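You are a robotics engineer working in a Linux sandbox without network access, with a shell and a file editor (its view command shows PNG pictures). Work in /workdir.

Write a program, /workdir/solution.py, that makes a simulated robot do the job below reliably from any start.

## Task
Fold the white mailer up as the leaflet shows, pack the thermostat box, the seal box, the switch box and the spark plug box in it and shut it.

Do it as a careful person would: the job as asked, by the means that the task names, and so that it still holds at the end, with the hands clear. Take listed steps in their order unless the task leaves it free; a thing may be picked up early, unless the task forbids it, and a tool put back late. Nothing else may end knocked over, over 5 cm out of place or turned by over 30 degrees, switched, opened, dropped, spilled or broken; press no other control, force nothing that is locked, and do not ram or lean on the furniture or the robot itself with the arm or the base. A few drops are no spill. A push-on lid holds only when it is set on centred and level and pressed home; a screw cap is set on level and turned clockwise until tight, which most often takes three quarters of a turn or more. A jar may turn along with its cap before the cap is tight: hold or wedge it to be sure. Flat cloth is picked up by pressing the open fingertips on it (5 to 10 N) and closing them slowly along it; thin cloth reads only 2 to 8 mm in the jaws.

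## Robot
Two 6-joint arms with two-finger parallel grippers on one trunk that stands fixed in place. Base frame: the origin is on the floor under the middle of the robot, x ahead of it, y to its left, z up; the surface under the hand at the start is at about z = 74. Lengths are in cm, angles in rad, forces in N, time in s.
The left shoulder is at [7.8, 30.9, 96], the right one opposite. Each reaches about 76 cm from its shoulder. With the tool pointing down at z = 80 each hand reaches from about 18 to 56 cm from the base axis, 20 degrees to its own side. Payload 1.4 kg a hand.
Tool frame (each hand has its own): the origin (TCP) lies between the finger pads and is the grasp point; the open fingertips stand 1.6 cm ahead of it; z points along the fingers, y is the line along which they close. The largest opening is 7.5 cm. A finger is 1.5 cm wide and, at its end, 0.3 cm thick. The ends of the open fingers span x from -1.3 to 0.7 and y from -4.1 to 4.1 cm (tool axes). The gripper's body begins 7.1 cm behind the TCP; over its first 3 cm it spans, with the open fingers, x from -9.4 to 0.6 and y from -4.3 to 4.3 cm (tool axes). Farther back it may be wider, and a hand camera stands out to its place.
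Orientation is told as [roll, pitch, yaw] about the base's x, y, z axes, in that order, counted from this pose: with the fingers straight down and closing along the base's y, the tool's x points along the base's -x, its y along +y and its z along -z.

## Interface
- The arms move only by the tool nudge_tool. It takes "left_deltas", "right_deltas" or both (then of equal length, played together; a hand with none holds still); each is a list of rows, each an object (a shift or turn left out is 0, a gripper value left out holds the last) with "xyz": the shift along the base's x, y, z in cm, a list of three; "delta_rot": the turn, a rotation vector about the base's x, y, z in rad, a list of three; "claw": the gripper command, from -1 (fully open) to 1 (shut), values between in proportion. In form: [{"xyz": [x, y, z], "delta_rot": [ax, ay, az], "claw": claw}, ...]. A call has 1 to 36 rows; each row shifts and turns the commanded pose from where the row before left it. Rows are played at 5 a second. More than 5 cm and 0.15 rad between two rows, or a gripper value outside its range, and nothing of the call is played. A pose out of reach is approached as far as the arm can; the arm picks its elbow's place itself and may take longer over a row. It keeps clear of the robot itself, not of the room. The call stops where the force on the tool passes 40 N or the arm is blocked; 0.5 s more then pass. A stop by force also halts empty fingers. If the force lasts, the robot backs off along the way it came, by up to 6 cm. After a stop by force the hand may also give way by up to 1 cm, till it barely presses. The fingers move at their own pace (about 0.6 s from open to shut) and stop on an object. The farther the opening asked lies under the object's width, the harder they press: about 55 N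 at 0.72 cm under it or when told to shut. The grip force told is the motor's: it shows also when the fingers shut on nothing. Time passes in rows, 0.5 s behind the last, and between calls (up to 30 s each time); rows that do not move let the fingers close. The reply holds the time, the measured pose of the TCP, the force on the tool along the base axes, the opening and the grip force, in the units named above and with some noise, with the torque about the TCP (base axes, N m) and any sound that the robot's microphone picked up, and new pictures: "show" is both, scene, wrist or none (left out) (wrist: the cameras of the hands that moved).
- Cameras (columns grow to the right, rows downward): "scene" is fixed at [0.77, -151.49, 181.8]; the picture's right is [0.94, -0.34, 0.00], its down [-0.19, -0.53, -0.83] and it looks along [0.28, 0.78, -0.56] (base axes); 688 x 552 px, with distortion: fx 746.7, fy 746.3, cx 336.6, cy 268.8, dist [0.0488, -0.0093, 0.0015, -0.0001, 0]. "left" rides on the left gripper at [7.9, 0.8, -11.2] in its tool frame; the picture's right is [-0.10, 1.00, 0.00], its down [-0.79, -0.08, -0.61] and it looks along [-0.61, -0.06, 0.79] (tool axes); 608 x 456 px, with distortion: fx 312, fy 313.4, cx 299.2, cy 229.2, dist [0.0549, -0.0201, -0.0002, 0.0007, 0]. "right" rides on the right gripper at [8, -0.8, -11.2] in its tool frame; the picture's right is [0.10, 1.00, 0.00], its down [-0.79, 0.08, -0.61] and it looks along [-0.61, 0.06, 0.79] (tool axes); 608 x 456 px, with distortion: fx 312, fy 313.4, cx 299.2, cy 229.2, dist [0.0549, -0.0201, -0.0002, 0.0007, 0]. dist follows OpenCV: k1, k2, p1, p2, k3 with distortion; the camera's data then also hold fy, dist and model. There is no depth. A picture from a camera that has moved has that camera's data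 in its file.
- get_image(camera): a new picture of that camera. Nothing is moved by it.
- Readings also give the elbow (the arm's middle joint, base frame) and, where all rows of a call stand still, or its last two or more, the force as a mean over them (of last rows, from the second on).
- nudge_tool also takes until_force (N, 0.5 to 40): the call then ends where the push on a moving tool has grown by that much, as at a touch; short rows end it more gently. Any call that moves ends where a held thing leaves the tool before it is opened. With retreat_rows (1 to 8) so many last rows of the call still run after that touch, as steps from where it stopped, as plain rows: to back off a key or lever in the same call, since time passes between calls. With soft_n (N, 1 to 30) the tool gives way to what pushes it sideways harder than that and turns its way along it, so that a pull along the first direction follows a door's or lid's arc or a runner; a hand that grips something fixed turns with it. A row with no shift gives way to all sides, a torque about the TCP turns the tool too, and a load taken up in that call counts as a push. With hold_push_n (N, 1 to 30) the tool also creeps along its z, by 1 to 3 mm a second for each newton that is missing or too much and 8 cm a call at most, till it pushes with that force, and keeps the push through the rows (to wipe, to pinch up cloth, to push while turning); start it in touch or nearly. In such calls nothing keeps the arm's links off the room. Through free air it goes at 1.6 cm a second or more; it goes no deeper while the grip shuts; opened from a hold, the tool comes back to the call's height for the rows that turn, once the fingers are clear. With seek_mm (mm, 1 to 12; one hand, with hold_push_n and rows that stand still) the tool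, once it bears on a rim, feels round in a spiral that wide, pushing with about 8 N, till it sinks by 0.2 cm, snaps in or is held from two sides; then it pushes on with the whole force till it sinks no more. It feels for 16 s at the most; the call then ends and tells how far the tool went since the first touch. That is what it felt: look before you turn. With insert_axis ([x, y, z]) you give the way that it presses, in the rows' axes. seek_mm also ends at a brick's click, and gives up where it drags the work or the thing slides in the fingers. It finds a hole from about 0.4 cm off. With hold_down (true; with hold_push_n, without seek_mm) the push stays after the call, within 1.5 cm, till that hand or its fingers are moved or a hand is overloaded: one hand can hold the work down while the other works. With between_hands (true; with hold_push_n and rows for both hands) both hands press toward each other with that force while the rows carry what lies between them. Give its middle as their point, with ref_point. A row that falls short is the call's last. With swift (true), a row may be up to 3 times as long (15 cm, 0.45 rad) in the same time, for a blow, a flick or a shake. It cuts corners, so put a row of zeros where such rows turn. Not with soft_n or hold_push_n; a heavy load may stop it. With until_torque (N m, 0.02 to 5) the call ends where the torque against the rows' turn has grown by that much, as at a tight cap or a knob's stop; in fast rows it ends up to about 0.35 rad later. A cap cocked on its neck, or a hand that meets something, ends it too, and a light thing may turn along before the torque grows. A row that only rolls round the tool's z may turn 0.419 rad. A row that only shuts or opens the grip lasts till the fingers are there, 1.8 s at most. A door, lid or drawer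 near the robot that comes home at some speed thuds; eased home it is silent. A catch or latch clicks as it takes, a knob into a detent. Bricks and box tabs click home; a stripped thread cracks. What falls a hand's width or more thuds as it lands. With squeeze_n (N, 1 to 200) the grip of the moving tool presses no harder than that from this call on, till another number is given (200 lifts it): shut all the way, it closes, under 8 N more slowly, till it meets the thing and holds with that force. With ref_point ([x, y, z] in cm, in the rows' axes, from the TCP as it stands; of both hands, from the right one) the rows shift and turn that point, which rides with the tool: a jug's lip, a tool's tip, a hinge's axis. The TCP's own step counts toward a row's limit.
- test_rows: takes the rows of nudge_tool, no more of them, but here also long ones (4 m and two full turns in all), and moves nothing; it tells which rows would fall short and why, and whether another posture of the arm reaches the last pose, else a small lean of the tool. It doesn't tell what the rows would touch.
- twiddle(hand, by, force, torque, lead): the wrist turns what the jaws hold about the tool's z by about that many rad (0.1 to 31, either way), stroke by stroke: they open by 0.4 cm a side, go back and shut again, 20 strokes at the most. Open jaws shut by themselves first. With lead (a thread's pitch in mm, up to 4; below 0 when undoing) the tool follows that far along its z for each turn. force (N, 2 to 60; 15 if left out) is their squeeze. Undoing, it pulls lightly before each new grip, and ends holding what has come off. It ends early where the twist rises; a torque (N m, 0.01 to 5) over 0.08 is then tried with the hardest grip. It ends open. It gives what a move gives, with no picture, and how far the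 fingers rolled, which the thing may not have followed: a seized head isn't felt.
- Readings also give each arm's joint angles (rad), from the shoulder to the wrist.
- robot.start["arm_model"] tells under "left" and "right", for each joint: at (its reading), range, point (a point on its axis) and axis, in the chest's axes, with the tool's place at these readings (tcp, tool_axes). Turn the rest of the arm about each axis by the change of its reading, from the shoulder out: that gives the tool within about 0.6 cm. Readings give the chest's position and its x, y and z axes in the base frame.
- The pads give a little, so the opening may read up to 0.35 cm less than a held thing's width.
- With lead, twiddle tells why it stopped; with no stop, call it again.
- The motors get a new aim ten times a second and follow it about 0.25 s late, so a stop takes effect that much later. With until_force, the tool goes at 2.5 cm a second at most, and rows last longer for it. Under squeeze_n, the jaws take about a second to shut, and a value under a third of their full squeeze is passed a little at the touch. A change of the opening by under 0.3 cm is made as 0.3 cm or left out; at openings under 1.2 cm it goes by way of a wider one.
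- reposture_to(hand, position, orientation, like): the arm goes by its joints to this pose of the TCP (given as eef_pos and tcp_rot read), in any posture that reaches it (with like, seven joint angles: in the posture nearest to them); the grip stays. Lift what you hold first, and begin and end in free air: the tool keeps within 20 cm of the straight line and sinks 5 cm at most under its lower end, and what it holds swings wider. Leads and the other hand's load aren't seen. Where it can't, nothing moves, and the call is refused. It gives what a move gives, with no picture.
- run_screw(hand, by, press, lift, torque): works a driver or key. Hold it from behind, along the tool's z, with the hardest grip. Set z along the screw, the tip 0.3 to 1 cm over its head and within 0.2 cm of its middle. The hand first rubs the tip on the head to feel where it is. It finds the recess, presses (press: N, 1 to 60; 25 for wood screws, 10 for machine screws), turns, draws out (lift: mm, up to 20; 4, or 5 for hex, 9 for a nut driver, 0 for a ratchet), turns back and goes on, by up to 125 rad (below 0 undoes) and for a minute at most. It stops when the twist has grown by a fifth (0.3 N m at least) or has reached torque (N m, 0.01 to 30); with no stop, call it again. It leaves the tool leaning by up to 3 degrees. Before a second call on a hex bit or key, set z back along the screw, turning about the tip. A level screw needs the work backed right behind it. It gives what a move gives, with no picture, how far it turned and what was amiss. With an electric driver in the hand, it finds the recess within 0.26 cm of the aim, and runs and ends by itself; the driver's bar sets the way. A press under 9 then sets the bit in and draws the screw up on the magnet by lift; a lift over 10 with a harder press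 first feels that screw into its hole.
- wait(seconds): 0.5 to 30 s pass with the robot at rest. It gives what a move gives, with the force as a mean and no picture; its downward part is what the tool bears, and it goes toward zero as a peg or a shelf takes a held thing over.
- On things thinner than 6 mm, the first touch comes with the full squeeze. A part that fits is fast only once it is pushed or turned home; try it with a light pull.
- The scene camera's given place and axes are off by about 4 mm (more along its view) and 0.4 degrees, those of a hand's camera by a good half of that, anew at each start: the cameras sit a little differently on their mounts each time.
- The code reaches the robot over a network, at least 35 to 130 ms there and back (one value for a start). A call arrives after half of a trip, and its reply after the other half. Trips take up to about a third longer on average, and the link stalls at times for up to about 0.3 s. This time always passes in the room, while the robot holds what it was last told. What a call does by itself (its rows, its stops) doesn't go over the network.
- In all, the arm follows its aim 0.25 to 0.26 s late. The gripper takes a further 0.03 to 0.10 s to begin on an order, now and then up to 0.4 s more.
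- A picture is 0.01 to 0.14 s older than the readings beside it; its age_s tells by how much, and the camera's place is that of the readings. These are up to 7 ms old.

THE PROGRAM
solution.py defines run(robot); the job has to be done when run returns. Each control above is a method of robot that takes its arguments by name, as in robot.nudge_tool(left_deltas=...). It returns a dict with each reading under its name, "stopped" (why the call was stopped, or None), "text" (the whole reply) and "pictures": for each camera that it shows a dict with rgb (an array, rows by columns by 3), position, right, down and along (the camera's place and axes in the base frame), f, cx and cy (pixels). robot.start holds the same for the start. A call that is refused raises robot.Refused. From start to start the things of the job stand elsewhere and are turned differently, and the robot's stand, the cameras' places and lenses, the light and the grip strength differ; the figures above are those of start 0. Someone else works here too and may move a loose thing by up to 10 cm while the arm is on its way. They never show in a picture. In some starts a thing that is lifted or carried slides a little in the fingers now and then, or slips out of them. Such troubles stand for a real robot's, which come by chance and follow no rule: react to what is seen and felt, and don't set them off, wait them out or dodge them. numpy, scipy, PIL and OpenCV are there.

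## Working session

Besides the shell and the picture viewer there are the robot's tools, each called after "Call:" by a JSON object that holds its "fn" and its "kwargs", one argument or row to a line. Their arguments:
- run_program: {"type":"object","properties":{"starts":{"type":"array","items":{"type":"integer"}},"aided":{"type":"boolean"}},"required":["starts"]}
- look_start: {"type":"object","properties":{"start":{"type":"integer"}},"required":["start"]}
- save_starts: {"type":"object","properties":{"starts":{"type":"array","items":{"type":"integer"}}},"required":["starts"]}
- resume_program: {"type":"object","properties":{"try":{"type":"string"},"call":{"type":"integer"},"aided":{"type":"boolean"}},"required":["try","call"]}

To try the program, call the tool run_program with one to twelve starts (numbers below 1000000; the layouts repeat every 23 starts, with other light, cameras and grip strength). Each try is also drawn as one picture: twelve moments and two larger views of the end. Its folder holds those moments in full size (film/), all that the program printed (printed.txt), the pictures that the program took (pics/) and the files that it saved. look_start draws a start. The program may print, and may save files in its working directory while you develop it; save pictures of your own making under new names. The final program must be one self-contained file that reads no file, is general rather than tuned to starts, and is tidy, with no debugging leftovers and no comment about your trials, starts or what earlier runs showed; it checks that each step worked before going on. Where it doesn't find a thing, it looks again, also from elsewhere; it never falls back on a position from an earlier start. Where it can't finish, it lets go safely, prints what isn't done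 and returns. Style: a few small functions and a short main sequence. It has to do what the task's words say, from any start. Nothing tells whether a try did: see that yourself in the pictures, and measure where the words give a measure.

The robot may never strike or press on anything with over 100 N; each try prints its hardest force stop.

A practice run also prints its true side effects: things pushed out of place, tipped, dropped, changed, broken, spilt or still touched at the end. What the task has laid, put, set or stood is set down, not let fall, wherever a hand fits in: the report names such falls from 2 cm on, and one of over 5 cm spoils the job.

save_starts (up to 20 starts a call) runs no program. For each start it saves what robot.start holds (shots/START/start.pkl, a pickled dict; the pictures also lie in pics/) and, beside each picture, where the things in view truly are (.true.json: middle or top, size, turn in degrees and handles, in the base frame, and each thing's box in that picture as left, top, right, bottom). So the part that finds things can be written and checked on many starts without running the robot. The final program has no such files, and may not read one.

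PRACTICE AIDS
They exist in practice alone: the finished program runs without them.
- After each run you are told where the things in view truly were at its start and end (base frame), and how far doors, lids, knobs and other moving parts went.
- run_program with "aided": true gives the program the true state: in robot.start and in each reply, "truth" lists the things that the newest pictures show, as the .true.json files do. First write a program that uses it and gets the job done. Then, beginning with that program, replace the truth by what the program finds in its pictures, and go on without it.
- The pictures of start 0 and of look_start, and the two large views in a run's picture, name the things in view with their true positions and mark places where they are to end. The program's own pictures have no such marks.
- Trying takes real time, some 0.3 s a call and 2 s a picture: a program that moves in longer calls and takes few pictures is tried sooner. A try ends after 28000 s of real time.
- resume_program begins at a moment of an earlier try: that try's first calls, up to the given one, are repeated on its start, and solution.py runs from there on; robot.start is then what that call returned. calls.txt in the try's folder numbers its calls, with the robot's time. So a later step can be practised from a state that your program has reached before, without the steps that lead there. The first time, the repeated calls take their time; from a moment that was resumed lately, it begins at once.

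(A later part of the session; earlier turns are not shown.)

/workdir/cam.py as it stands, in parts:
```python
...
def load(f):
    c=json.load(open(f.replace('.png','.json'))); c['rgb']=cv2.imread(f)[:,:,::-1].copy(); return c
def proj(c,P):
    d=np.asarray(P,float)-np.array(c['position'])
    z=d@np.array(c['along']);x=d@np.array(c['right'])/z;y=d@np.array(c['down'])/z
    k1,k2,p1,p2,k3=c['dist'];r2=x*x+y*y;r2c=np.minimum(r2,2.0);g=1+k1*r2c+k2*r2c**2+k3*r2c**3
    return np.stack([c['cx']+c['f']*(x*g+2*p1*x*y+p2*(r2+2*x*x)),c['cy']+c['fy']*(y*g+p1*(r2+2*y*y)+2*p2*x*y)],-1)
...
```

```bash
cd /workdir && cat e14.py e15.py e16.py
```

```text
def place(bot,L,R,S):
    B=planar(39.4,-4.5,-91)
    bot.look('scene')
    move_box(bot,L,(35.1,28.5),165,5.2,(33,45))
    move_box(bot,R,(40.7,-30.8),60,3.2,(33,-44))
    for i in range(3):
        y=np.arctan2(B[1,0],B[0,0])/D
        if abs(y)<8: break
        M=planar(38,0,min(10,y+55))
        drag(bot,B,M);B=now(bot,planar(38,0,min(0,y+45)))
    bot.travel({a:rest_step(a) for a in (L,R)})
    S['B']=now(bot,B);S['A']={}
def front(bot,L,R,S):
    B=S['B']
    peel(bot,L,B,(-2.5,-5.15),90,5.7,-90)
    hold(bot,L,B,V(-2.5,2.5,.3),aim(-80,42,90),V(0,-4,-21))
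    B=pose(bot) if 'truth' in bot.last else B
    C=B@frame([-2.5,-5.15,.15],Rz(-90))
    tool=lambda lean:aim(168,lean,-90)
    bot.travel({R:Step(C,V(9,0,7),tool(60),w=0)})
    bot.move(R,Step(C,V(7.5,0,1),tool(60)),Step(C,V(7,0,.35),tool(60)),speed=8,free=True)
    bot.move(R,Step(C,V(4.6,0,.35),tool(60)));state(bot,'under '+err(bot,R,C))
    bot.follow({R:arc(C,[(t,4.6,tool(np.interp(t,(60,150),(60,42)))) for t in np.linspace(25,125,9)])},22,90)
    bot.follow({R:arc(C,[(t,4.6,tool(42)) for t in (135,145,152,156,156,156,156,156,156)])},45,90)
    bot.wait(3);state(bot,'held')
    bot.move(R,*[Step(C,V(5*np.cos(t*D),0,5*np.sin(t*D)),tool(50)) for t in (130,110,90,65)],speed=8,rest=0);state(bot,'back')
    let_go(bot,R,12);let_go(bot,L,12)
    bot.travel({a:rest_step(a) for a in (L,R)})
    S['B']=now(bot,B);S['A']['F']=88
def back(bot,L,R,S):
    B=S['B'];expect(bot,B,S['A'],('T',))
    peel(bot,L,B,(-2.5,20.91),-90,5.19,90)
    hold(bot,R,B,V(0,0,.3),aim(85,24,-90),V(0,3,-22),via=9)
    B=pose(bot) if 'truth' in bot.last else B
    C=B@frame([0,5.15,.15],Rz(90));expect(bot,B,S['A'],('T','Lid','B','Lw','Rw','Lbe','Rbe'))
    tool=lambda lean:aim(192,lean,90)
    bot.travel({L:Step(C,V(24,0,7),tool(58),w=0)})
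    bot.move(L,Step(C,V(22.5,0,1),tool(58)),Step(C,V(22,0,.35),tool(58)),speed=8,free=True)
    bot.move(L,Step(C,V(19.8,0,.35),tool(58)));state(bot,'under '+err(bot,L,C))
    path=[(8,19.3),(18,18.3),(28,17),(40,15),(52,13),(64,11),(76,9),(88,7.5),(98,6),(108,5),(118,4.6),(128,4.6)]
    bot.follow({L:arc(C,[(t,r,tool(np.interp(t,(90,128),(58,50)))) for t,r in path])},28,110,speed=8)
    bot.follow({L:arc(C,[(t,4.6,tool(50)) for t in (132,135,135)])},40,90)
    bot.move(R,bare(R.tip(R.qd)),Step(B,V(0,-3,7),aim(85,40,-90)),Step(B,V(0,-18,8),aim(85,40,-90)),speed=8,rest=0);state(bot,'holder out')
    bot.follow({L:arc(C,[(t,4.6,tool(45)) for t in (142,150,156,156,156,156,156,156,156)])},55,100)
    bot.wait(3);state(bot,'held');bot.look('scene')
    bot.move(L,*[Step(C,V(5*np.cos(t*D),0,5*np.sin(t*D)),tool(58)) for t in (130,110,90,65)],Step(C,V(14,0,5),tool(58)),speed=8,rest=0);state(bot,'back')
    let_go(bot,L,14);S['A']['B']=85;expect(bot,B,S['A'])
    bot.travel({a:rest_step(a) for a in (L,R)})
    S['B']=now(bot,B);angles_true(bot,S['A'])
LEAN=[42]
def front_grip(B,z=0,**k): return Step(B,V(-4,-5.15,3.1+z),aim(0,LEAN[0]),**k)
def take_front(bot,a,B,A):
    shift=B@frame([0,-4.5*np.cos(A['F']*D),0])
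    bot.travel({a:front_grip(shift,20,w=4)})
    bot.move(a,front_grip(shift,5),speed=12,free=True)
    bot.move(a,front_grip(shift,0),speed=6)
    bot.grip(a,0,squeeze_n=40);log('grip',a.opening)
def drop_front(bot,a,B):
    bot.move(a,front_grip(B),rest=0);bot.grip(a,3,squeeze_n=200)
    bot.move(a,front_grip(B,6),front_grip(B@frame([-10,-2,0]),12),speed=12,rest=0)
def press_front(bot,a,B,P=16): bot.move(a,front_grip(B),front_grip(B,F=V(0,0,-P),rows=3),speed=5)
def turn(bot,L,R,S):
    B=S['B'];A=S['A'];expect(bot,B,A,('F',))
    LEAN[0]=28;take_front(bot,L,B,A);expect(bot,None,A)
    N=planar(40,0,-90)
    bot.move(L,*[front_grip(between(B,N,u),.3) for u in np.linspace(0,1,7)],speed=12,free=True)
    press_front(bot,L,N);A['F']=90
    S['B']=now(bot,N);angles_true(bot,A)
def ear(bot,a,B,A,name):
    """fold an ear of the +x side"""
    sg=1 if name=='Rbe' else -1
    C=B@crease(name,A)@frame([0,sg*8.2,0])
    def tool(t): return inv(C)[:3,:3]@B[:3,:3]@(aim(np.interp(t,(0,90),(168,138)),55,np.interp(t,(0,90),(14,4))) if sg>0 else aim(180,55))
    path=arc(C,[(t,np.interp(t,(0,60),(4,3.4)),tool(t)) for t in np.r_[np.linspace(0,150,12),152,152,152]])
    bot.travel({a:Step(C,V(11,0,-1.5),tool(0),w=0)})
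    bot.move(a,Step(C,V(4.1,0,-1.4),tool(0)),speed=8,free=True)
    bot.follow({a:path},8,30,speed=8)
    bot.wait(3);state(bot,'held')
    bot.move(a,*[Step(C,V(3.8*np.cos(t*D),0,3.8*np.sin(t*D)),tool(t)) for t in (125,100,70)],Step(C,V(9,0,4.5),tool(70)),speed=9,rest=0);state(bot,'back')
def ears(bot,a,B,A):
    expect(bot,B,A,('F','Rfe'));ear(bot,a,B,A,'Rfe');A['Rfe']=90
    expect(bot,B,A,('F','Rbe'));ear(bot,a,B,A,'Rbe');A['Rbe']=90
def flip(A): return {({'L':'R','R':'L'}[k[0]]+k[1:] if k[0] in 'LR' and k!='Lid' else k):v for k,v in A.items()}
def ears_right(bot,L,R,S):
    ears(bot,R,S['B'],S['A']);S['B']=now(bot,S['B']);angles_true(bot,S['A'])
def ears_left(bot,L,R,S):
    B=S['B'];A=S['A'];expect(bot,B,A,('F',))
    LEAN[0]=28;drop_front(bot,L,B);LEAN[0]=42
    take_front(bot,R,B@MIRROR,A);press_front(bot,R,B@MIRROR)
    B=now(bot,B);A=flip(angles_true(bot,A));ears(bot,L,B@MIRROR,A)
    S['B']=now(bot,B);S['A']=angles_true(bot,flip(A))
def side(bot,a,h,B,A):
    """roll the +x side wall; h holds the front wall"""
    C=B@crease('Ro',A)@frame([0,-1,0]);expect(bot,B,A,('F','Ro','Rt','Ri'))
    def tool(lean,tilt): return Rx(tilt)@aim(180,lean,-90)
    bot.travel({a:Step(C,V(17,0,7),tool(58,12),w=0)})
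    bot.move(h,front_grip(B),front_grip(B,3),speed=6);state(bot,'lifted')
    bot.move(a,Step(C,V(15,0,.5),tool(58,12)),Step(C,V(10.6,0,.5),tool(58,12)),speed=8,free=True);state(bot,'under')
    bot.both({h:[front_grip(B,0),front_grip(B,F=V(0,0,-18),rows=3)],a:[Step(C,V(10.6,0,2),tool(58,12))]},speed=5);state(bot,'down')
    path=arc(C,[(t,10.4,tool(np.interp(t,(20,90),(58,35)),np.interp(t,(20,90),(12,30)))) for t in np.linspace(20,92,6)])
    bot.follow({a:path},22,50,speed=9)
    bot.look('scene')
    top=V(-.3,0,5.9);r=4.2;steps=[]
    for t in np.linspace(15,165,15):
        out=V(-np.sin(t*D),0,np.cos(t*D));n=V(-out[2],0,out[0]);p=top+r*out-.3*n
        w=np.interp(t,(45,85,100,120),(0,-p[0]+1.2,-p[0]+1,-p[0]+.15))
        steps.append(Step(C,p,tool(np.interp(t,(15,80),(30,4)),30),w=max(w,0),finger=1,along=n/r))
    bot.follow({a:steps[:9]},22,60,speed=6);bot.look('scene')
    bot.follow({a:steps[9:]},None,60,speed=6);bot.look('scene')
    bot.move(a,Step(C,V(-.34,0,2),tool(4,30)),rest=0)
    bot.grip(a,0,squeeze_n=30);state(bot,'pinch %.2f %s'%(a.opening,err(bot,a,C)));bot.look('scene')
    bot.grip(a,3,squeeze_n=200);state(bot,'open')
    bot.move(a,Step(C,V(-.34,-2,8),tool(4,30)),Step(C,V(12,-3,12),tool(4,30)),speed=10);state(bot,'away')
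def side_left(bot,L,R,S):
    side(bot,L,R,S['B']@MIRROR,flip(S['A']));S['A'].update(Lo=90,Lt=90,Li=90)
    S['B']=now(bot,S['B']);angles_true(bot,S['A'])
def side_right(bot,L,R,S):
    B=S['B'];A=S['A'];expect(bot,B,A,('F',))
    drop_front(bot,R,B@MIRROR)
    take_front(bot,L,B,A)
    B=now(bot,B)
    side(bot,R,L,B,A);A.update(Ro=90,Rt=90,Ri=90)
    S['B']=now(bot,B);angles_true(bot,A)
```

```bash
cd /workdir && cat mock.py shape.py vis.py cam.py ana6.py; ls runs/028_start9 runs/028_start9/pics runs/028_start9/film
```

```text
import sys,importlib.util
from shape import *
class Mock:
    class Refused(Exception): pass
    def __init__(s,start=9,every=3):
        s.start=pickle.load(open(f'shots/{start}/start.pkl','rb'));s.arms={n:Arm(s.start,n) for n in ('left','right')}
        for a in s.arms.values(): a.qc=a.at.copy();a.opening=7.5
        s.t=0;s.n=0;s.ideal={};s.every=every
    def restore(s,bot):
        for a in (bot.L,bot.R):
            b=s.arms[a.name];b.__dict__.update({k:v.copy() for k,v in a.__dict__.items() if k in('at','pt','ax','home','q','cmd')});b.qc=b.ik(a.cmd@frame(TIP),a.q)[0];b.opening=a.opening
    def reply(s):
        r=dict(stopped=None,text='',clock=s.t,pictures={})
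        for n,a in s.arms.items():
            q=np.zeros(7);q[JOINTS]=a.q;r[n+'_joint angles']=list(q);r[n+'_opening']=a.opening;r[n+'_ft_force']=[0,0,0];r[n+'_grip_force']=0
        return r
    def to(s,a,T):
        a.cmd=T;a.qc,ok=a.ik(T@frame(TIP),a.qc)
        if not ok: print('   MOCK unreachable',a.name,T[:3,3],a.qc)
        a.q=np.clip(a.q,a.qc-a.dead[1],a.qc-a.dead[0])
        if s.ideal.get(a.name): a.q=s.ideal[a.name].pop(0)
    def check(s,worst):
        P={n:arm_pieces(a,a.qc,a.opening) for n,a in s.arms.items()}
        for a in s.arms.values(): a.qn=a.q
        d=dist(P['left'],P['right'],3)
        if d[1]:
            m=d[0]-(2 if 'm4' in d else 1.2 if 'm5' in d else 0)
            if m<worst.get('arms',(.8,))[0]: worst['arms']=(round(float(m),1),)+d[1:]
        if getattr(s,'mailer',None):
            for n,a in s.arms.items():
                H=arm_pieces(a,a.ik(a.cmd@frame(TIP),a.qc)[0] if 0 else a.qn,a.opening)
                for pn,pv in s.mailer.items():
                    d=dist(H,{pn:pv},.5)
                    if d[1] and d[0]<worst.get(n[0]+' '+pn,(9,))[0]: worst[n[0]+' '+pn]=(round(float(d[0]),1),d[1])
        for n,a in s.arms.items():
            del P[n]['upper'];d=dist(P[n],BODY,1.2)
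            if d[1] and d[0]<worst.get(n+' body',(9,))[0]: worst[n+' body']=(round(float(d[0]),1),d[1])
            z,k=min((v[:,2].min()-74,k) for k,v in arm_pieces(a,a.q,a.opening).items() if k[:2] not in('f0','f1'))
            if a.tip()[2,3]>73.6 and z<worst.get(n+' table',(.4,))[0]: worst[n+' table']=(round(float(z),1),k)
    def where(s):
        f=sys._getframe();o=[]
        while f:
            if f.f_code.co_filename.endswith('solution.py') and f.f_code.co_name not in('send','move','travel','both','play','f','run','stages','follow'): o.append('%s:%d'%(f.f_code.co_name,f.f_lineno))
            f=f.f_back
        return o
    def reposture_to(s,hand,position,orientation,like=None):
        a=s.arms[hand];s.to(a,frame(position,rpy2R(orientation)));a.q=a.qc.copy();s.t+=1;w={};s.check(w)
        if w: print('   MOCK jump',s.where(),w)
        return s.reply()
    def nudge_tool(s,left_deltas=None,right_deltas=None,**kw):
        w={};n=len(left_deltas or right_deltas);s.n+=1
        for k in range(n):
            for a,rows in ((s.arms['left'],left_deltas),(s.arms['right'],right_deltas)):
                if rows:
                    r=rows[k];s.to(a,frame(a.cmd[:3,3]+r.get('xyz',0),expR(r.get('delta_rot',np.zeros(3)))@a.cmd[:3,:3]))
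                    if 'claw' in r: a.opening=(1-r['claw'])*3.75
            if (n-1-k)%s.every==0: s.check(w)
        s.t+=n*.2+.6
        if w: print('   MOCK',s.where(),w)
        return s.reply()
    def wait(s,seconds): s.t+=seconds;return s.reply()
    def get_image(s,camera): return {'pictures':{camera:None}}
if __name__=='__main__':
    sp=importlib.util.spec_from_file_location('solution','solution.py');m=importlib.util.module_from_spec(sp);sp.loader.exec_module(m)
    r=Mock(int(sys.argv[1]) if len(sys.argv)>1 else 9);m.run(r);print('time',r.t,'calls',r.n)
from core import *
from scipy.spatial import ConvexHull, cKDTree
import itertools
def box(x,y,z): return np.array(list(itertools.product(x,y,z)),float)
def cyl(a,b,r,n=12):
    a,b=np.array(a,float),np.array(b,float);d=(b-a)/np.linalg.norm(b-a);u=np.cross(d,[.3,.5,.81]);u/=np.linalg.norm(u);v=np.cross(d,u)
    return np.array([p+r*(np.cos(t)*u+np.sin(t)*v) for p in (a,b) for t in np.arange(n)*2*np.pi/n])
def finger():
    lv=[(1.6,-.4,.3,.3),(0,-2,.62,.45),(-1.2,-3.2,.9,.5),(-3.2,-5.6,1.5,.6),(-4.6,-9.4,1.9,1.2),(-6.4,-9.4,2.3,1.4)]
    S=[np.array([(.7,0,z),(.7,t,z),(max(x,-2.2),t,z),(x,t2,z),(x,0,z)]) for z,x,t,t2 in lv]
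    return [np.vstack([a,b]) for a,b in zip(S,S[1:])]
def hand_pieces(opening,name='right'):
    P={}
    for sg in (1,-1):
        for i,f in enumerate(finger()): P['f%d%+d'%(i,sg)]=(f+[0,opening/2,0])*[1,sg,1]
    P['rack']=box((-6,.6),(-opening/2-2,opening/2+2),(-7.2,-6.3))
    P['rail']=box((-9.4,.6),(-4.3,4.3),(-8.5,-7.1))
    P['motor']=cyl((-4.4,0,-8.5),(-4.4,0,-19),2.9)
    P['blk']=box((-9.4,-7.2),(-1.2,1.2),(-10.5,-8.5))
    y=-.8 if name=='right' else .8
    P['cam']=box((-1,1),(-1,1),(-1,1))@Ry(-38).T+[8.6,y,-12]
    P['stalk']=cyl((-2,0,-12),(8,y,-12),.45,4)
    return P
def arm_pieces(a,q,opening):
    T,P,A=a.chain(q);out={k:tf(T,v) for k,v in hand_pieces(opening,a.name).items()}
    w=T[:3,3]+T[:3,:3]@[-4.4,0,-16.65]     # wrist centre
    d5=P[4]-w;d5/=np.linalg.norm(d5)
    out['m5']=cyl(w+d5*3,w+d5*8.5,2.9)
    up=P[3]-w;up/=np.linalg.norm(up)
    out['m4']=cyl(P[3]-A[3]*3.3,P[3]+A[3]*3.3,3.1)
    out['l4']=cyl(P[3],w+d5*5+up*2,2.2)
    out['fore']=cyl(P[3],P[2]+np.cross(A[2],P[2]-P[3])/np.linalg.norm(P[2]-P[3])*6,2.6)
    out['elbow']=cyl(P[2]-A[2]*4.5,P[2]+A[2]*4.5,4)
    out['upper']=cyl(P[1],P[2],3)
    return out
def gjk(A,B):
    v=A[0]-B[0];S=v[None]
    for it in range(40):
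        w=A[np.argmin(A@v)]-B[np.argmax(B@v)]
        if v@v-v@w<1e-3*np.sqrt(v@v)+1e-9: break
        S=np.vstack([S,w]);best=None;n=len(S)
        for k in range(n):
            for c in itertools.combinations(range(n-1),k):
                X=S[list(c)+[n-1]]
                if k==0: lam=np.ones(1)
                else:
                    E=X[:-1]-X[-1]
                    try: l=np.linalg.solve(E@E.T,-E@X[-1])
                    except: continue
                    lam=np.r_[l,1-l.sum()]
                if lam.min()<-1e-9: continue
                p=lam@X
                if best is None or p@p<best[0]@best[0]: best=(p,X)
        v,S=best
        if v@v<1e-8 or len(S)==4: return 0.
    return np.sqrt(v@v)
def dist(PA,PB,lim=8):
    c=[]
    SA={k:(v.mean(0),np.linalg.norm(v-v.mean(0),axis=1).max()) for k,v in PA.items()};SB={k:(v.mean(0),np.linalg.norm(v-v.mean(0),axis=1).max()) for k,v in PB.items()}
    for ka,(ca,ra) in SA.items():
        for kb,(cb,rb) in SB.items():
            d=ca-cb;n=np.linalg.norm(d)
            if n-ra-rb<lim: u=d/n;c.append(((PA[ka]@u).min()-(PB[kb]@u).max(),ka,kb))
    best=(lim,None,None)
    for lb,ka,kb in sorted(c):
        if lb>=best[0]: break
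        d=gjk(PA[ka],PB[kb])
        if d<best[0]: best=(d,ka,kb)
        if d==0: break
    return best
BODY={'plate':box((-6,16),(-43,43),(79,85.3))}
from lib1 import *
def half_outline():
    notch=[(1.1*np.sin(a),-10.85+1.1*np.cos(a)) for a in np.linspace(0,np.pi/2,5)]
    wing=[(7.85,11.22),(8.9,11.42),(10,12.03),(11.1,13.1),(12,14.3),(12.7,15.42)]
    corner=[(5.03+2.3*np.cos(a),23.8+2.3*np.sin(a)) for a in np.linspace(0,np.pi/2,5)]
    return notch+[(8.6,-10.85),(8.6,-10.72),(10.85,-10.55),(13.3,-9.13),(13.3,-5.85),(12.9,-5.41),(8.6,-5.4),(8.6,-5.1),(9.4,-5.24),(14.8,-5.24),(14.8,-4.8),(20.95,-4.55),
      (20.95,-.9),(21.2,-.8),(21.2,.8),(20.95,.9),(20.95,4.55),(14.8,4.8),(14.8,5.24),(9.4,5.24),(8.6,5.1),(8.6,5.4),(12.9,5.41),(13.3,5.85),(13.3,9.13),(10.85,10.55),(8.6,10.72),(8.6,10.85),(7.85,11.0)]+wing+[(12.7,18.5),(7.85,20.15),(7.85,20.9),(7.35,20.9)]+corner+[(0,26.1)]
H=np.array(half_outline()); OUT=np.vstack([H,H[-2:0:-1]*[-1,1]])
SLOTS=[np.array([(s*8.18-.22,-1.05),(s*8.18-.22,1.05),(s*8.18+.22,1.05),(s*8.18+.22,-1.05)]) for s in(-1,1)]
def sample(polys,step=0.4):
    P=[];N=[];I=[]
    k=0
    for poly in polys:
        for a,b in zip(poly,np.roll(poly,-1,0)):
            L=np.linalg.norm(b-a);k+=1
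            if L<0.35: continue
            n=max(1,int(L/step));t=(b-a)/L
            for u in (np.arange(n)+.5)/n: P.append(a+u*(b-a));N.append((t[1],-t[0]));I.append(k-1)
    return np.array(P),np.array(N),np.array(I)
EP,EN,EI=sample([OUT]+SLOTS)
TH=0.3
EP3=np.c_[EP,np.full(len(EP),TH)];EN3=np.c_[EN,np.zeros(len(EN))]
def camT(c):
    T=np.eye(4);T[:3,:3]=Rot.from_matrix(np.array([c['right'],c['down'],c['along']]).T).as_matrix();T[:3,3]=c['position'];return T
def pix(c,Pc):
    z=np.maximum(Pc[...,2],1e-3);x=Pc[...,0]/z;y=Pc[...,1]/z
    k1,k2,p1,p2,k3=c['dist'];r2=np.minimum(x*x+y*y,2.5);g=1+k1*r2+k2*r2**2+k3*r2**3
    return np.stack([c['cx']+c['f']*(x*g+2*p1*x*y+p2*(r2+2*x*x)),c['cy']+c['fy']*(y*g+p1*(r2+2*y*y)+2*p2*x*y)],-1)
def tf(T,P): return P@T[:3,:3].T+T[:3,3]
def se3(v):
    T=np.eye(4);T[:3,:3]=Rot.from_rotvec(v[3:]).as_matrix();T[:3,3]=v[:3];return T
def planar(x,y,yaw,z=74): return se3(np.array([x,y,z,0,0,yaw]))
def samp(im,uv):
    s=uv.shape[:-1];uv=uv.reshape(1,-1,2).astype(np.float32) if uv.ndim==2 else uv.astype(np.float32)
    return cv2.remap(im,uv[...,0],uv[...,1],cv2.INTER_LINEAR,borderMode=cv2.BORDER_REPLICATE).reshape(s)
def edge_match(c,im,dark,M,P,N,rad):
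    uv=pix(c,tf(M,P));t=pix(c,tf(M,P+.05*np.cross([0,0,1],N)))-uv;o=pix(c,tf(M,P+.05*N))-uv
    n=np.c_[t[:,1],-t[:,0]];n/=np.linalg.norm(n,axis=1)[:,None]+1e-9;n*=np.sign((n*o).sum(1))[:,None]
    h,w=im.shape
    ok=(tf(M,P)[:,2]>2)&(uv[:,0]>4)&(uv[:,0]<w-5)&(uv[:,1]>4)&(uv[:,1]<h-5)
    s=np.arange(-rad-1,rad+1.01,.5)
    L=uv[:,None]+s[None,:,None]*n[:,None]
    v=samp(im,L);g=(v[:,:-4]-v[:,4:])/(v[:,:-4]+20);s=s[2:-2]
    bad=samp(dark,L)[:,2:-2]>0
    ok&=samp(dark,uv)==0
    g2=np.where(bad,0,np.minimum(g,.25))*(1-.5*np.abs(s)/rad)
    k=g2.argmax(1);i=np.arange(len(k))
    gg=v[:,:-4]-v[:,4:]
    for _ in range(4):
        k=np.clip(k,1,len(s)-2);k=k+np.argmax(np.c_[gg[i,k-1],gg[i,k],gg[i,k+1]],1)-1
    k=np.clip(k,1,len(s)-2)
    a,b,d=gg[i,k-1],gg[i,k],gg[i,k+1]
    off=s[k]+.5*np.clip(.5*(a-d)/np.minimum(a-2*b+d,-1e-6),-1,1)
    return uv+off[:,None]*n,n,ok&(g[i,k]>.07)&~bad[i,k],ok
def fit(c,M,dark,rads=(40,30,20,12,8,5,3,3),P=EP3,N=EN3):
    im=cv2.GaussianBlur(c['rgb'][...,2].astype(np.float32),(0,0),.8)
    for rad in rads:
        tg,n,ok,vis=edge_match(c,im,dark,M,P,N,rad)
        if ok.sum()<20: return M,0,None
        for it in range(4):
            f=lambda M:((pix(c,tf(M,P[ok]))-tg[ok])*n[ok]).sum(1)
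            r=f(M);J=np.stack([(f(se3(np.eye(6)[j]*1e-4)@M)-r)/1e-4 for j in range(6)],1)
            w=1/(1+(r/(rad*.25))**2)
            Hs=J.T@(J*w[:,None])
            pr=np.diag([1,1,1,100,100,100])*rad
            M=se3(-np.linalg.solve(Hs+pr,J.T@(w*r)))@M
    good=np.abs(r)<1
    return M,good.sum()/vis.sum(),dict(tg=tg[ok],n=n[ok],idx=np.where(ok)[0],r=r,H=Hs,ngood=good.sum())
def draw(c,M,polys=None):
    im=c['rgb'][...,::-1].copy()
    Pc=tf(M,EP3)
    for p in pix(c,Pc[Pc[:,2]>2]):
        if np.abs(p).max()<2000: cv2.circle(im,tuple(int(round(a)) for a in p),1,(0,0,255),-1)
    return im
import numpy as np,cv2,json
def load(f):
    c=json.load(open(f.replace('.png','.json'))); c['rgb']=cv2.imread(f)[:,:,::-1].copy(); return c
def proj(c,P):
    d=np.asarray(P,float)-np.array(c['position'])
    z=d@np.array(c['along']);x=d@np.array(c['right'])/z;y=d@np.array(c['down'])/z
    k1,k2,p1,p2,k3=c['dist'];r2=x*x+y*y;r2c=np.minimum(r2,2.0);g=1+k1*r2c+k2*r2c**2+k3*r2c**3
    return np.stack([c['cx']+c['f']*(x*g+2*p1*x*y+p2*(r2+2*x*x)),c['cy']+c['fy']*(y*g+p1*(r2+2*y*y)+2*p2*x*y)],-1)
def ortho(c,centre,yaw,xs,ys,z,res=0.04):
    X,Y=np.meshgrid(np.arange(xs[0],xs[1],res),np.arange(ys[1],ys[0],-res))
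    co,si=np.cos(yaw),np.sin(yaw)
    P=np.stack([centre[0]+co*X-si*Y,centre[1]+si*X+co*Y,np.full_like(X,z)],-1)
    uv=proj(c,P).astype(np.float32)
    return cv2.remap(c['rgb'],uv[...,0],uv[...,1],cv2.INTER_CUBIC)
from ana5 import *
from scipy.optimize import least_squares
np.set_printoptions(precision=2,suppress=True,linewidth=220)
def Tof(p,R):
    T=np.eye(4);T[:3,:3]=R;T[:3,3]=p;return T
def grav(A,q):
    p,R,P,ax=A.fk(q,True)
    masses=[((P[1]+P[2])/2,1.2,2),((P[2]+P[3])/2,0.9,3),(P[3],.35,3),(P[4],.4,4),(P[5],.4,5),(p+R@[-4,0,-9],.6,6)]
    return np.array([sum(m*9.81*ax[j]@np.cross((c-P[j])/100,[0,0,-1]) for c,m,k in masses if k>j) for j in range(6)])
for key,(st,out) in res.items():
    h=key[1];A=Arm(st,h)
    B=planar(39.45,-4.5,np.radians(-91))
    if key==('007_start32','left'): B=planar(40.4,-5.2,np.radians(-90.7))
    if key==('007_start32','right'): out=out[:40]
    D=[];qp=None
    for l,M,ql,info in out:
        T=toolT(l['r2'],h);C=camT(l['pic']);q=np.array(l['r2'][h+'_joint angles'])[A.idx]
        s=np.zeros(6) if qp is None else np.clip((q-qp)/.02,-1,1);qp=q
        D.append((q,s,grav(A,q),T,C,M,info))
    for name,use in [('off+cam',[0,1]),('off+cam+back',[0,1,3]),('all',[0,1,2,3]),('all+base',[0,1,2,3,4]),('nocam',[0,2,3])]:
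        def resid(x,raw=False):
            X=np.zeros((5,6));X[use]=x.reshape(-1,6);E=[]
            for q,s,g,T,C,M,info in D:
                dq=(X[0]+X[2]*g+X[3]*s)/1000
                Tt=se3(X[4]*[.1,.1,.1,.001,.001,.001])@Tof(*A.fk(q+dq))@np.linalg.inv(Tof(*A.fk(q)))@T
                Ct=Tt@np.linalg.inv(T)@C@se3(X[1]*[.1,.1,.1,.001,.001,.001])
                Tm=B@np.linalg.inv(M)@np.linalg.inv(Ct)@Tt
                E.append(np.r_[Tm[:3,3]-Tt[:3,3],Rot.from_matrix(Tt[:3,:3].T@Tm[:3,:3]).as_rotvec()*20])
            if raw: return np.array(E)
            return np.r_[np.ravel(E),x*np.array([[.005]*6,[.03,.03,.03,.015,.015,.015],[.03]*6,[.02]*6,[.03]*6])[use].ravel()]
        x=np.zeros(6*len(use))
        for it in range(4):
            r=resid(x)
            if it<2: J=np.stack([(resid(x+np.eye(len(x))[j]*.1)-r)/.1 for j in range(len(x))],1)
            w=1/(1+(r/(.2 if it>1 else 9))**2)
            x=x-np.linalg.solve(J.T@(J*w[:,None]),J.T@(w*r))
        print(key,name,'rms mm/mrad',resid(x,True).std(0)*[10,10,10,50,50,50])
        if name in('all','nocam'): print(x.reshape(-1,6))
runs/028_start9:
calls.txt
ck_back.pkl
ck_ears_left.pkl
ck_ears_right.pkl
ck_front.pkl
ck_place.pkl
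ck_side_left.pkl
ck_side_right.pkl
ck_turn.pkl
film
film.png
log.txt
pics
printed.txt
solution.py

runs/028_start9/film:
00_0s.png
01_31s.png
02_57s.png
03_78s.png
04_112s.png
05_153s.png
06_206s.png
07_256s.png
08_309s.png
09_330s.png
10_350s.png
11_359s.png

runs/028_start9/pics:
000_left.json
000_left.png
000_right.json
000_right.png
000_scene.json
000_scene.png
001_scene.json
001_scene.png
031_scene.json
031_scene.png
040_scene.json
040_scene.png
042_scene.json
042_scene.png
091_scene.json
091_scene.png
125_scene.json
125_scene.png
129_scene.json
129_scene.png
137_scene.json
137_scene.png
158_scene.json
158_scene.png
168_scene.json
168_scene.png
189_scene.json
189_scene.png
196_scene.json
196_scene.png
200_scene.json
200_scene.png
203_scene.json
203_scene.png
206_scene.json
206_scene.png
209_scene.json
209_scene.png
217_scene.json
217_scene.png
224_scene.json
224_scene.png
228_scene.json
228_scene.png
231_scene.json
231_scene.png
234_scene.json
234_scene.png
237_scene.json
237_scene.png
```

```bash
cd /workdir && ./lg 1 | awk '/# turn/{p=1} p' | cut -c1-190 | head -120
```

```text
# turn
grip 0.23
look t=207 [40.1, -0.3] yaw -90.0 B=77 F=90 Lbe=-1 Lfe=-31 Rfe=-31
CHECKPOINT turn 110
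# ears_right
 r [3.26 -0.66 2.8] e [0.26 0.66 -1.49] load 2.4 F [0.3 -1.72 -2.19] t=214 [40.1, -0.3] yaw -90.0 B=77 F=90 Lfe=-31 Rbe=-1 Rfe=-33
 r [1.56 -0.36 3.41] e [0.13 0.36 -0.42] load 0.8 F [0.3 -2.12 -2.49] t=215 [40.1, -0.3] yaw -90.0 F=90 Lfe=-31 Rbe=-1 Rfe=-33
 r [-0.48 0.11 2.97] e [-0.21 -0.11 0.39] load 1.2 F [0.4 -2.02 -2.29] t=216 [40.1, -0.3] yaw -90.0 F=90 Lfe=-31 Rbe=-1 Rfe=-33
 r [-2.54 0.23 1.68] e [-0.18 -0.23 0.41] load 0.3 F [0.1 1.52 3.49] t=217 [40.1, -0.3] yaw -90.0 B=77 F=90 Lfe=-31 Rbe=-1 Rfe=-33
 r [-2.73 0.15 1.92] e [-0.06 -0.15 0.07] load 0.1 F [0.4 1.42 2.89] t=219 [40.1, -0.3] yaw -90.0 B=77 F=90 Lfe=-31 Rbe=-1 Rfe=-33
held t=222 [40.1, -0.3] yaw -90.0 B=77 F=90 Lfe=-31 Rbe=-1 Rfe=-33
back t=224 [40.1, -0.3] yaw -90.0 B=77 F=90 Lfe=-31 Rbe=-1 Rfe=-33
 r [3.44 -1.05 2.43] e [0.08 1.05 -1.12] load 4.0 F [2.4 -0.86 -2.46] t=230 [40.1, -0.3] yaw -90.0 tilt 1 B=87 F=90 Lfe=-31 Rbe=40 Rfe=-33
 r [1.81 -0.53 3.39] e [-0.13 0.53 -0.41] load 3.9 F [2.4 -1.59 -3.76] t=231 [40.1, -0.3, 74.3] yaw -90.0 tilt 1 B=78 F=91 Lfe=-31 Rbe=70 Rfe=-33
 r [-0.66 -0.35 3.69] e [-0.02 0.35 -0.33] load 4.6 F [2.1 2.53 3.26] t=233 [40.1, -0.3] yaw -90.0 B=74 F=90 Lfe=-31 Rbe=108 Rfe=-33
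 r [-2.63 0.39 1.78] e [-0.09 -0.39 0.31] load 3.2 F [1.8 1.11 2.72] t=234 [40.1, -0.3] yaw -90.0 B=63 F=90 Lfe=-31 Rbe=142 Rfe=-33
 r [-2.72 0.46 1.62] e [-0.07 -0.46 0.37] load 1.4 F [2.7 0.96 2.48] t=235 [40.1, -0.3] yaw -90.0 B=62 F=90 Lfe=-31 Rbe=143 Rfe=-33
held t=239 [40.1, -0.3] yaw -90.0 B=62 F=90 Lfe=-31 Rbe=144 Rfe=-33
back t=241 [40.1, -0.3] yaw -90.0 B=62 F=90 Lfe=-31 Rbe=83 Rfe=-33
look t=241 [40.1, -0.3] yaw -90.0 B=62 F=90 Lfe=-31 Rbe=83 Rfe=-33
CHECKPOINT ears_right 129
# ears_left
grip 0.22
look t=256 [40.2, -0.3] yaw -90.0 B=62 F=90 Lfe=-31 Rbe=83 Rfe=-33
 l [3.26 -0.5 2.85] e [0.26 0.5 -1.55] load 2.2 F [1.4 -1.12 -2.39] t=261 [40.2, -0.3] yaw -90.0 F=90 Lfe=-31 Rbe=83 Rfe=-33
 l [1.38 -0.17 3.47] e [0.3 0.17 -0.48] load 0.0 F [1. -2.11 -1.99] t=262 [40.2, -0.3] yaw -90.0 F=90 Lfe=-31 Rbe=83 Rfe=-33
 l [-0.63 0.21 3.23] e [-0.06 -0.21 0.13] load 0.1 F [0.7 -1.71 -1.39] t=263 [40.2, -0.3] yaw -90.0 F=90 Lfe=-31 Rbe=83 Rfe=-33
 l [-2.62 0.21 1.96] e [-0.1 -0.21 0.13] load 0.0 F [-0.6 1.52 3.49] t=264 [40.2, -0.3] yaw -90.0 B=62 F=90 Lfe=-31 Rbe=83 Rfe=-33
 l [-2.69 0.03 2.12] e [-0.1 -0.03 -0.13] load 0.6 F [0.3 2.43 3.68] t=266 [40.2, -0.3] yaw -90.0 B=62 F=90 Lfe=-31 Rbe=83 Rfe=-33
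held t=269 [40.2, -0.3] yaw -90.0 B=62 F=90 Lfe=-31 Rbe=83 Rfe=-33
back t=272 [40.2, -0.3] yaw -90.0 F=90 Lfe=-31 Rbe=83 Rfe=-33
 l [3.66 -0.45 2.01] e [-0.14 0.45 -0.71] load 5.4 F [5.5 2.26 -1.3] t=276 [40.2, -0.3] yaw -90.0 F=90 Lbe=44 Lfe=-31 Rbe=83 Rfe=-33
 l [1.1 -0.33 3.42] e [0.58 0.33 -0.43] load 2.3 F [1.5 0.5 -2.9] t=278 [40.2, -0.3] yaw -90.0 F=90 Lbe=84 Lfe=-31 Rbe=83 Rfe=-33
 l [-0.93 -0.14 3.44] e [0.25 0.14 -0.08] load 1.0 F [1.7 0.36 2.11] t=280 [40.2, -0.3] yaw -90.0 B=64 F=89 Lbe=112 Lfe=-31 Rbe=83 Rfe=-33
 l [-2.78 -0.14 2.16] e [0.06 0.14 -0.07] load 1.4 F [2.5 0.2 3.72] t=281 [40.2, -0.3] yaw -90.0 B=61 F=89 Lbe=144 Rbe=83 Rfe=-33
 l [-2.94 -0.01 1.92] e [0.15 0.01 0.07] load 0.0 F [2.6 -0.13 4.78] t=282 [40.2, -0.3] yaw -90.0 B=60 F=89 Lbe=147 Rbe=83 Rfe=-33
held t=286 [40.2, -0.3] yaw -90.0 B=60 F=89 Lbe=148 Rbe=83 Rfe=-33
back t=288 [40.2, -0.3] yaw -90.0 F=89 Lbe=85 Lfe=-31 Rbe=83 Rfe=-33
look t=288 [40.2, -0.3] yaw -90.0 F=89 Lbe=85 Lfe=-31 Rbe=83 Rfe=-33
CHECKPOINT ears_left 157
# side_left
lifted t=293 [40.1, -0.2, 75.5] yaw -90.0 tilt 15 B=60 F=74 Lfe=-31 Rbe=83 Rfe=-33
under t=296 [40.3, -1.1, 75.5] yaw -91.0 tilt 12 B=61 F=78 Lfe=-31 Li=2 Lo=4 Lt=2 Rbe=83 Rfe=-33
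down t=298 [40.4, -1.1] yaw -91.0 B=61 F=90 Lfe=-31 Li=6 Lo=10 Lt=7 Rbe=83 Rfe=-33
 l [6.17 -0.19 8.51] e [1.02 0.19 -0.98] load 0.4 F [1.4 2.1 -0.8] t=299 [40.4, -1.1] yaw -91.0 F=90 Lbe=85 Lfe=-31 Li=8 Lo=46 Lt=9 Rbe=83 Rfe=-33
 l [-0.1 -0.19 10.53] e [0.18 0.19 -0.12] load 0.0 F [0.9 2.4 -0.2] t=301 [40.4, -1.1] yaw -91.0 F=90 Lbe=85 Lfe=-50 Li=8 Lo=80 Lt=10 Rbe=83 Rfe=-33
 l [-4.15 -0.56 9.72] e [1.6 0.56 -0.26] load 6.7 F [3.1 -1.9 1.5] t=303 [40.4, -1.1] yaw -91.0 F=90 Lbe=89 Lfe=-68 Li=13 Lo=90 Lt=32 Rbe=83 Rfe=-33
 l [-3.54 -0.31 7.54] e [0.99 0.43 -0.03] load 2.8 F [2.6 -2.2 1.5] t=304 [40.5, -1.1] yaw -91.0 F=90 Lbe=86 Lfe=-57 Li=13 Lo=84 Lt=65 Rbe=83 Rfe=-33
 l [-2.56 -0.11 6.08] e [0.8 0.2 -0.83] load 8.8 F [1. -2.5 9.6] t=306 [40.5, -1.1] yaw -91.0 F=90 Lbe=86 Lfe=-49 Li=18 Lo=79 Lt=80 Rbe=83 Rfe=-33
 l [-2.18 -0.03 5.88] e [0.46 0.09 -2.73] load 17.7 F [1.3 -11.2 25.] t=308 [40.5, -1.1] yaw -91.0 F=90 Lbe=92 Lfe=-55 Li=16 Lo=84 Lt=79 Rbe=83 Rfe=-33
 l [-1.69 -0.15 5.31] e [0.92 0.19 -3.44] load 24.3 F [0.2 -14.7 33.7] t=309 [40.5, -1.1] yaw -91.0 F=90 Lbe=104 Lfe=-68 Li=11 Lo=90 Lt=78 Rbe=83 Rfe=-33
pinch 0.00 tip [-1.93 0.81 5.79] err [-1.58 0.8 3.77] F [3.8 -9.8 24.7] op 0.00 t=311 [40.6, -1.1] yaw -92.0 F=90 Lbe=106 Lfe=-69 Li=10 Lo=90 Lt=79 Rbe=83 Rfe=-33
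open t=312 [40.6, -1.1] yaw -92.0 F=90 Lbe=102 Lfe=-64 Li=8 Lo=88 Lt=81 Rbe=83 Rfe=-33
away t=315 [40.6, -1.1] yaw -92.0 B=62 F=90 Lfe=-38 Li=6 Lt=45 Rbe=83 Rfe=-33
look t=315 [40.6, -1.1] yaw -92.0 B=62 F=90 Lfe=-38 Li=6 Lt=45 Rbe=83 Rfe=-33
CHECKPOINT side_left 177
# side_right
grip 0.25
look t=330 [40.5, -1.2] yaw -93.0 B=62 F=88 Lbe=85 Lfe=-38 Li=6 Lo=49 Lt=45 Rbe=83 Rfe=-33
lifted t=335 [40.1, -1.2, 75.8] yaw -94.0 tilt 17 B=63 F=72 Lbe=85 Lfe=-38 Li=6 Lo=49 Lt=45 Rfe=-33
under t=338 [40.1, -0.7, 75.8] yaw -94.0 tilt 16 F=73 Lbe=85 Lfe=-38 Li=6 Lo=49 Lt=45 Rfe=-33 Ro=2
down t=340 [40.4, -0.4] yaw -93.0 F=90 Lbe=85 Lfe=-38 Li=6 Lo=49 Lt=45 Rfe=-33 Ri=4 Ro=9 Rt=4
 r [6.49 -0.09 8.22] e [0.7 0.09 -0.69] load 6.9 F [1.43 3.38 -1.3] t=341 [40.4, -0.4] yaw -93.0 F=90 Lbe=85 Lfe=-38 Li=6 Lo=49 Lt=45 Rfe=-33 Ri=8 Ro=42 Rt=9
 r [-0.11 -0.21 10.48] e [0.2 0.21 -0.07] load 3.1 F [1.06 2.76 -0.9] t=343 [40.4, -0.4] yaw -93.0 F=90 Lfe=-38 Li=6 Lo=49 Lt=45 Rbe=84 Rfe=-50 Ri=8 Ro=80 Rt=10
 r [-3.96 -0.47 9.71] e [1.4 0.47 -0.25] load 8.8 F [3.72 -2.11 1.8] t=345 [40.4, -0.4] yaw -93.0 F=90 Lfe=-38 Li=6 Lo=49 Lt=45 Rbe=89 Rfe=-68 Ri=13 Ro=90 Rt=33
 r [-3.39 -0.3 7.55] e [0.83 0.42 -0.04] load 5.5 F [2.08 -3.3 1.6] t=346 [40.4, -0.4] yaw -93.0 F=90 Lfe=-38 Li=6 Lo=49 Lt=45 Rbe=86 Rfe=-56 Ri=14 Ro=83 Rt=68
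 r [-2.42 -0.15 6.18] e [0.66 0.24 -0.93] load 12.2 F [1.78 -3.31 10.] t=348 [40.4, -0.4] yaw -93.0 F=90 Lfe=-38 Li=6 Lo=49 Lt=45 Rbe=85 Rfe=-53 Ri=21 Ro=81 Rt=78
 r [-1.86 0.05 5.91] e [0.14 0.01 -2.76] load 20.5 F [0.32 -11.9 27.7] t=349 [40.4, -0.4] yaw -93.0 F=90 Lfe=-38 Li=6 Lo=49 Lt=45 Rbe=86 Rfe=-59 Ri=23 Ro=84 Rt=77
 r [-1.03 2.08 5.58] e [0.26 -2.05 -3.71] load 24.8 F [0.21 -9.8 27.2] t=350 [40.4, -0.4] yaw -93.0 F=90 Lfe=-38 Lo=49 Lt=45 Rbe=87 Rfe=-61 Ri=36 Ro=85 Rt=73
pinch 0.97 tip [-1.32 2.36 6.03] err [-1.03 2.36 4.07] F [3.9 -9.41 21.7] op 0.97 t=355 [40.4, -0.4] yaw -93.0 F=90 Lfe=-38 Lo=49 Lt=45 Rbe=95 Rfe=-73 Ri=59 Ro=90 Rt=67
open t=356 [40.4, -0.4] yaw -93.0 F=90 Lfe=-38 Li=6 Lo=49 Lt=45 Rbe=88 Ri=37 Ro=86 Rt=62
away t=359 [40.4, -0.4] yaw -93.0 B=64 F=90 Lbe=85 Lfe=-38 Li=6 Lo=49 Lt=45 Rfe=-41 Ri=28 Rt=41
look t=359 [40.4, -0.4] yaw -93.0 B=64 F=90 Lbe=85 Lfe=-38 Li=6 Lo=49 Lt=45 Rfe=-41 Ri=28 Rt=41
CHECKPOINT side_right 205
```

```bash
cd /workdir && cat > crop.py <<'E'
import sys,cv2,numpy as np,json
from cam import *
# usage: crop.py out size files... : crops of scene pictures about a point
out=sys.argv[1];c0=[float(v) for v in sys.argv[2].split(',')];half=float(sys.argv[3]);T=[]
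for f in sys.argv[4:]:
    c=load(f);u=proj(c,c0);r=int(half*c['f']/np.linalg.norm(np.array(c0)-c['position']))
    M=np.array([[240/r,0,240-u[0]*240/r],[0,240/r,240-u[1]*240/r]])
    im=cv2.warpAffine(c['rgb'][...,::-1],M,(480,480),flags=cv2.INTER_CUBIC);cv2.putText(im,f.split('/')[-1][:9],(4,16),0,.55,(0,0,255),1);T.append(im)
while len(T)%3 and len(T)>3: T.append(T[0]*0)
n=min(3,len(T));cv2.imwrite(out,np.vstack([np.hstack(T[i:i+n]) for i in range(0,len(T),n)]))
E
P=runs/028_start9/pics; python3 crop.py pics/a.png 40,0,82 20 $P/189_scene.png $P/196_scene.png $P/200_scene.png $P/203_scene.png $P/224_scene.png $P/231_scene.png
```

```text
(no output)
```

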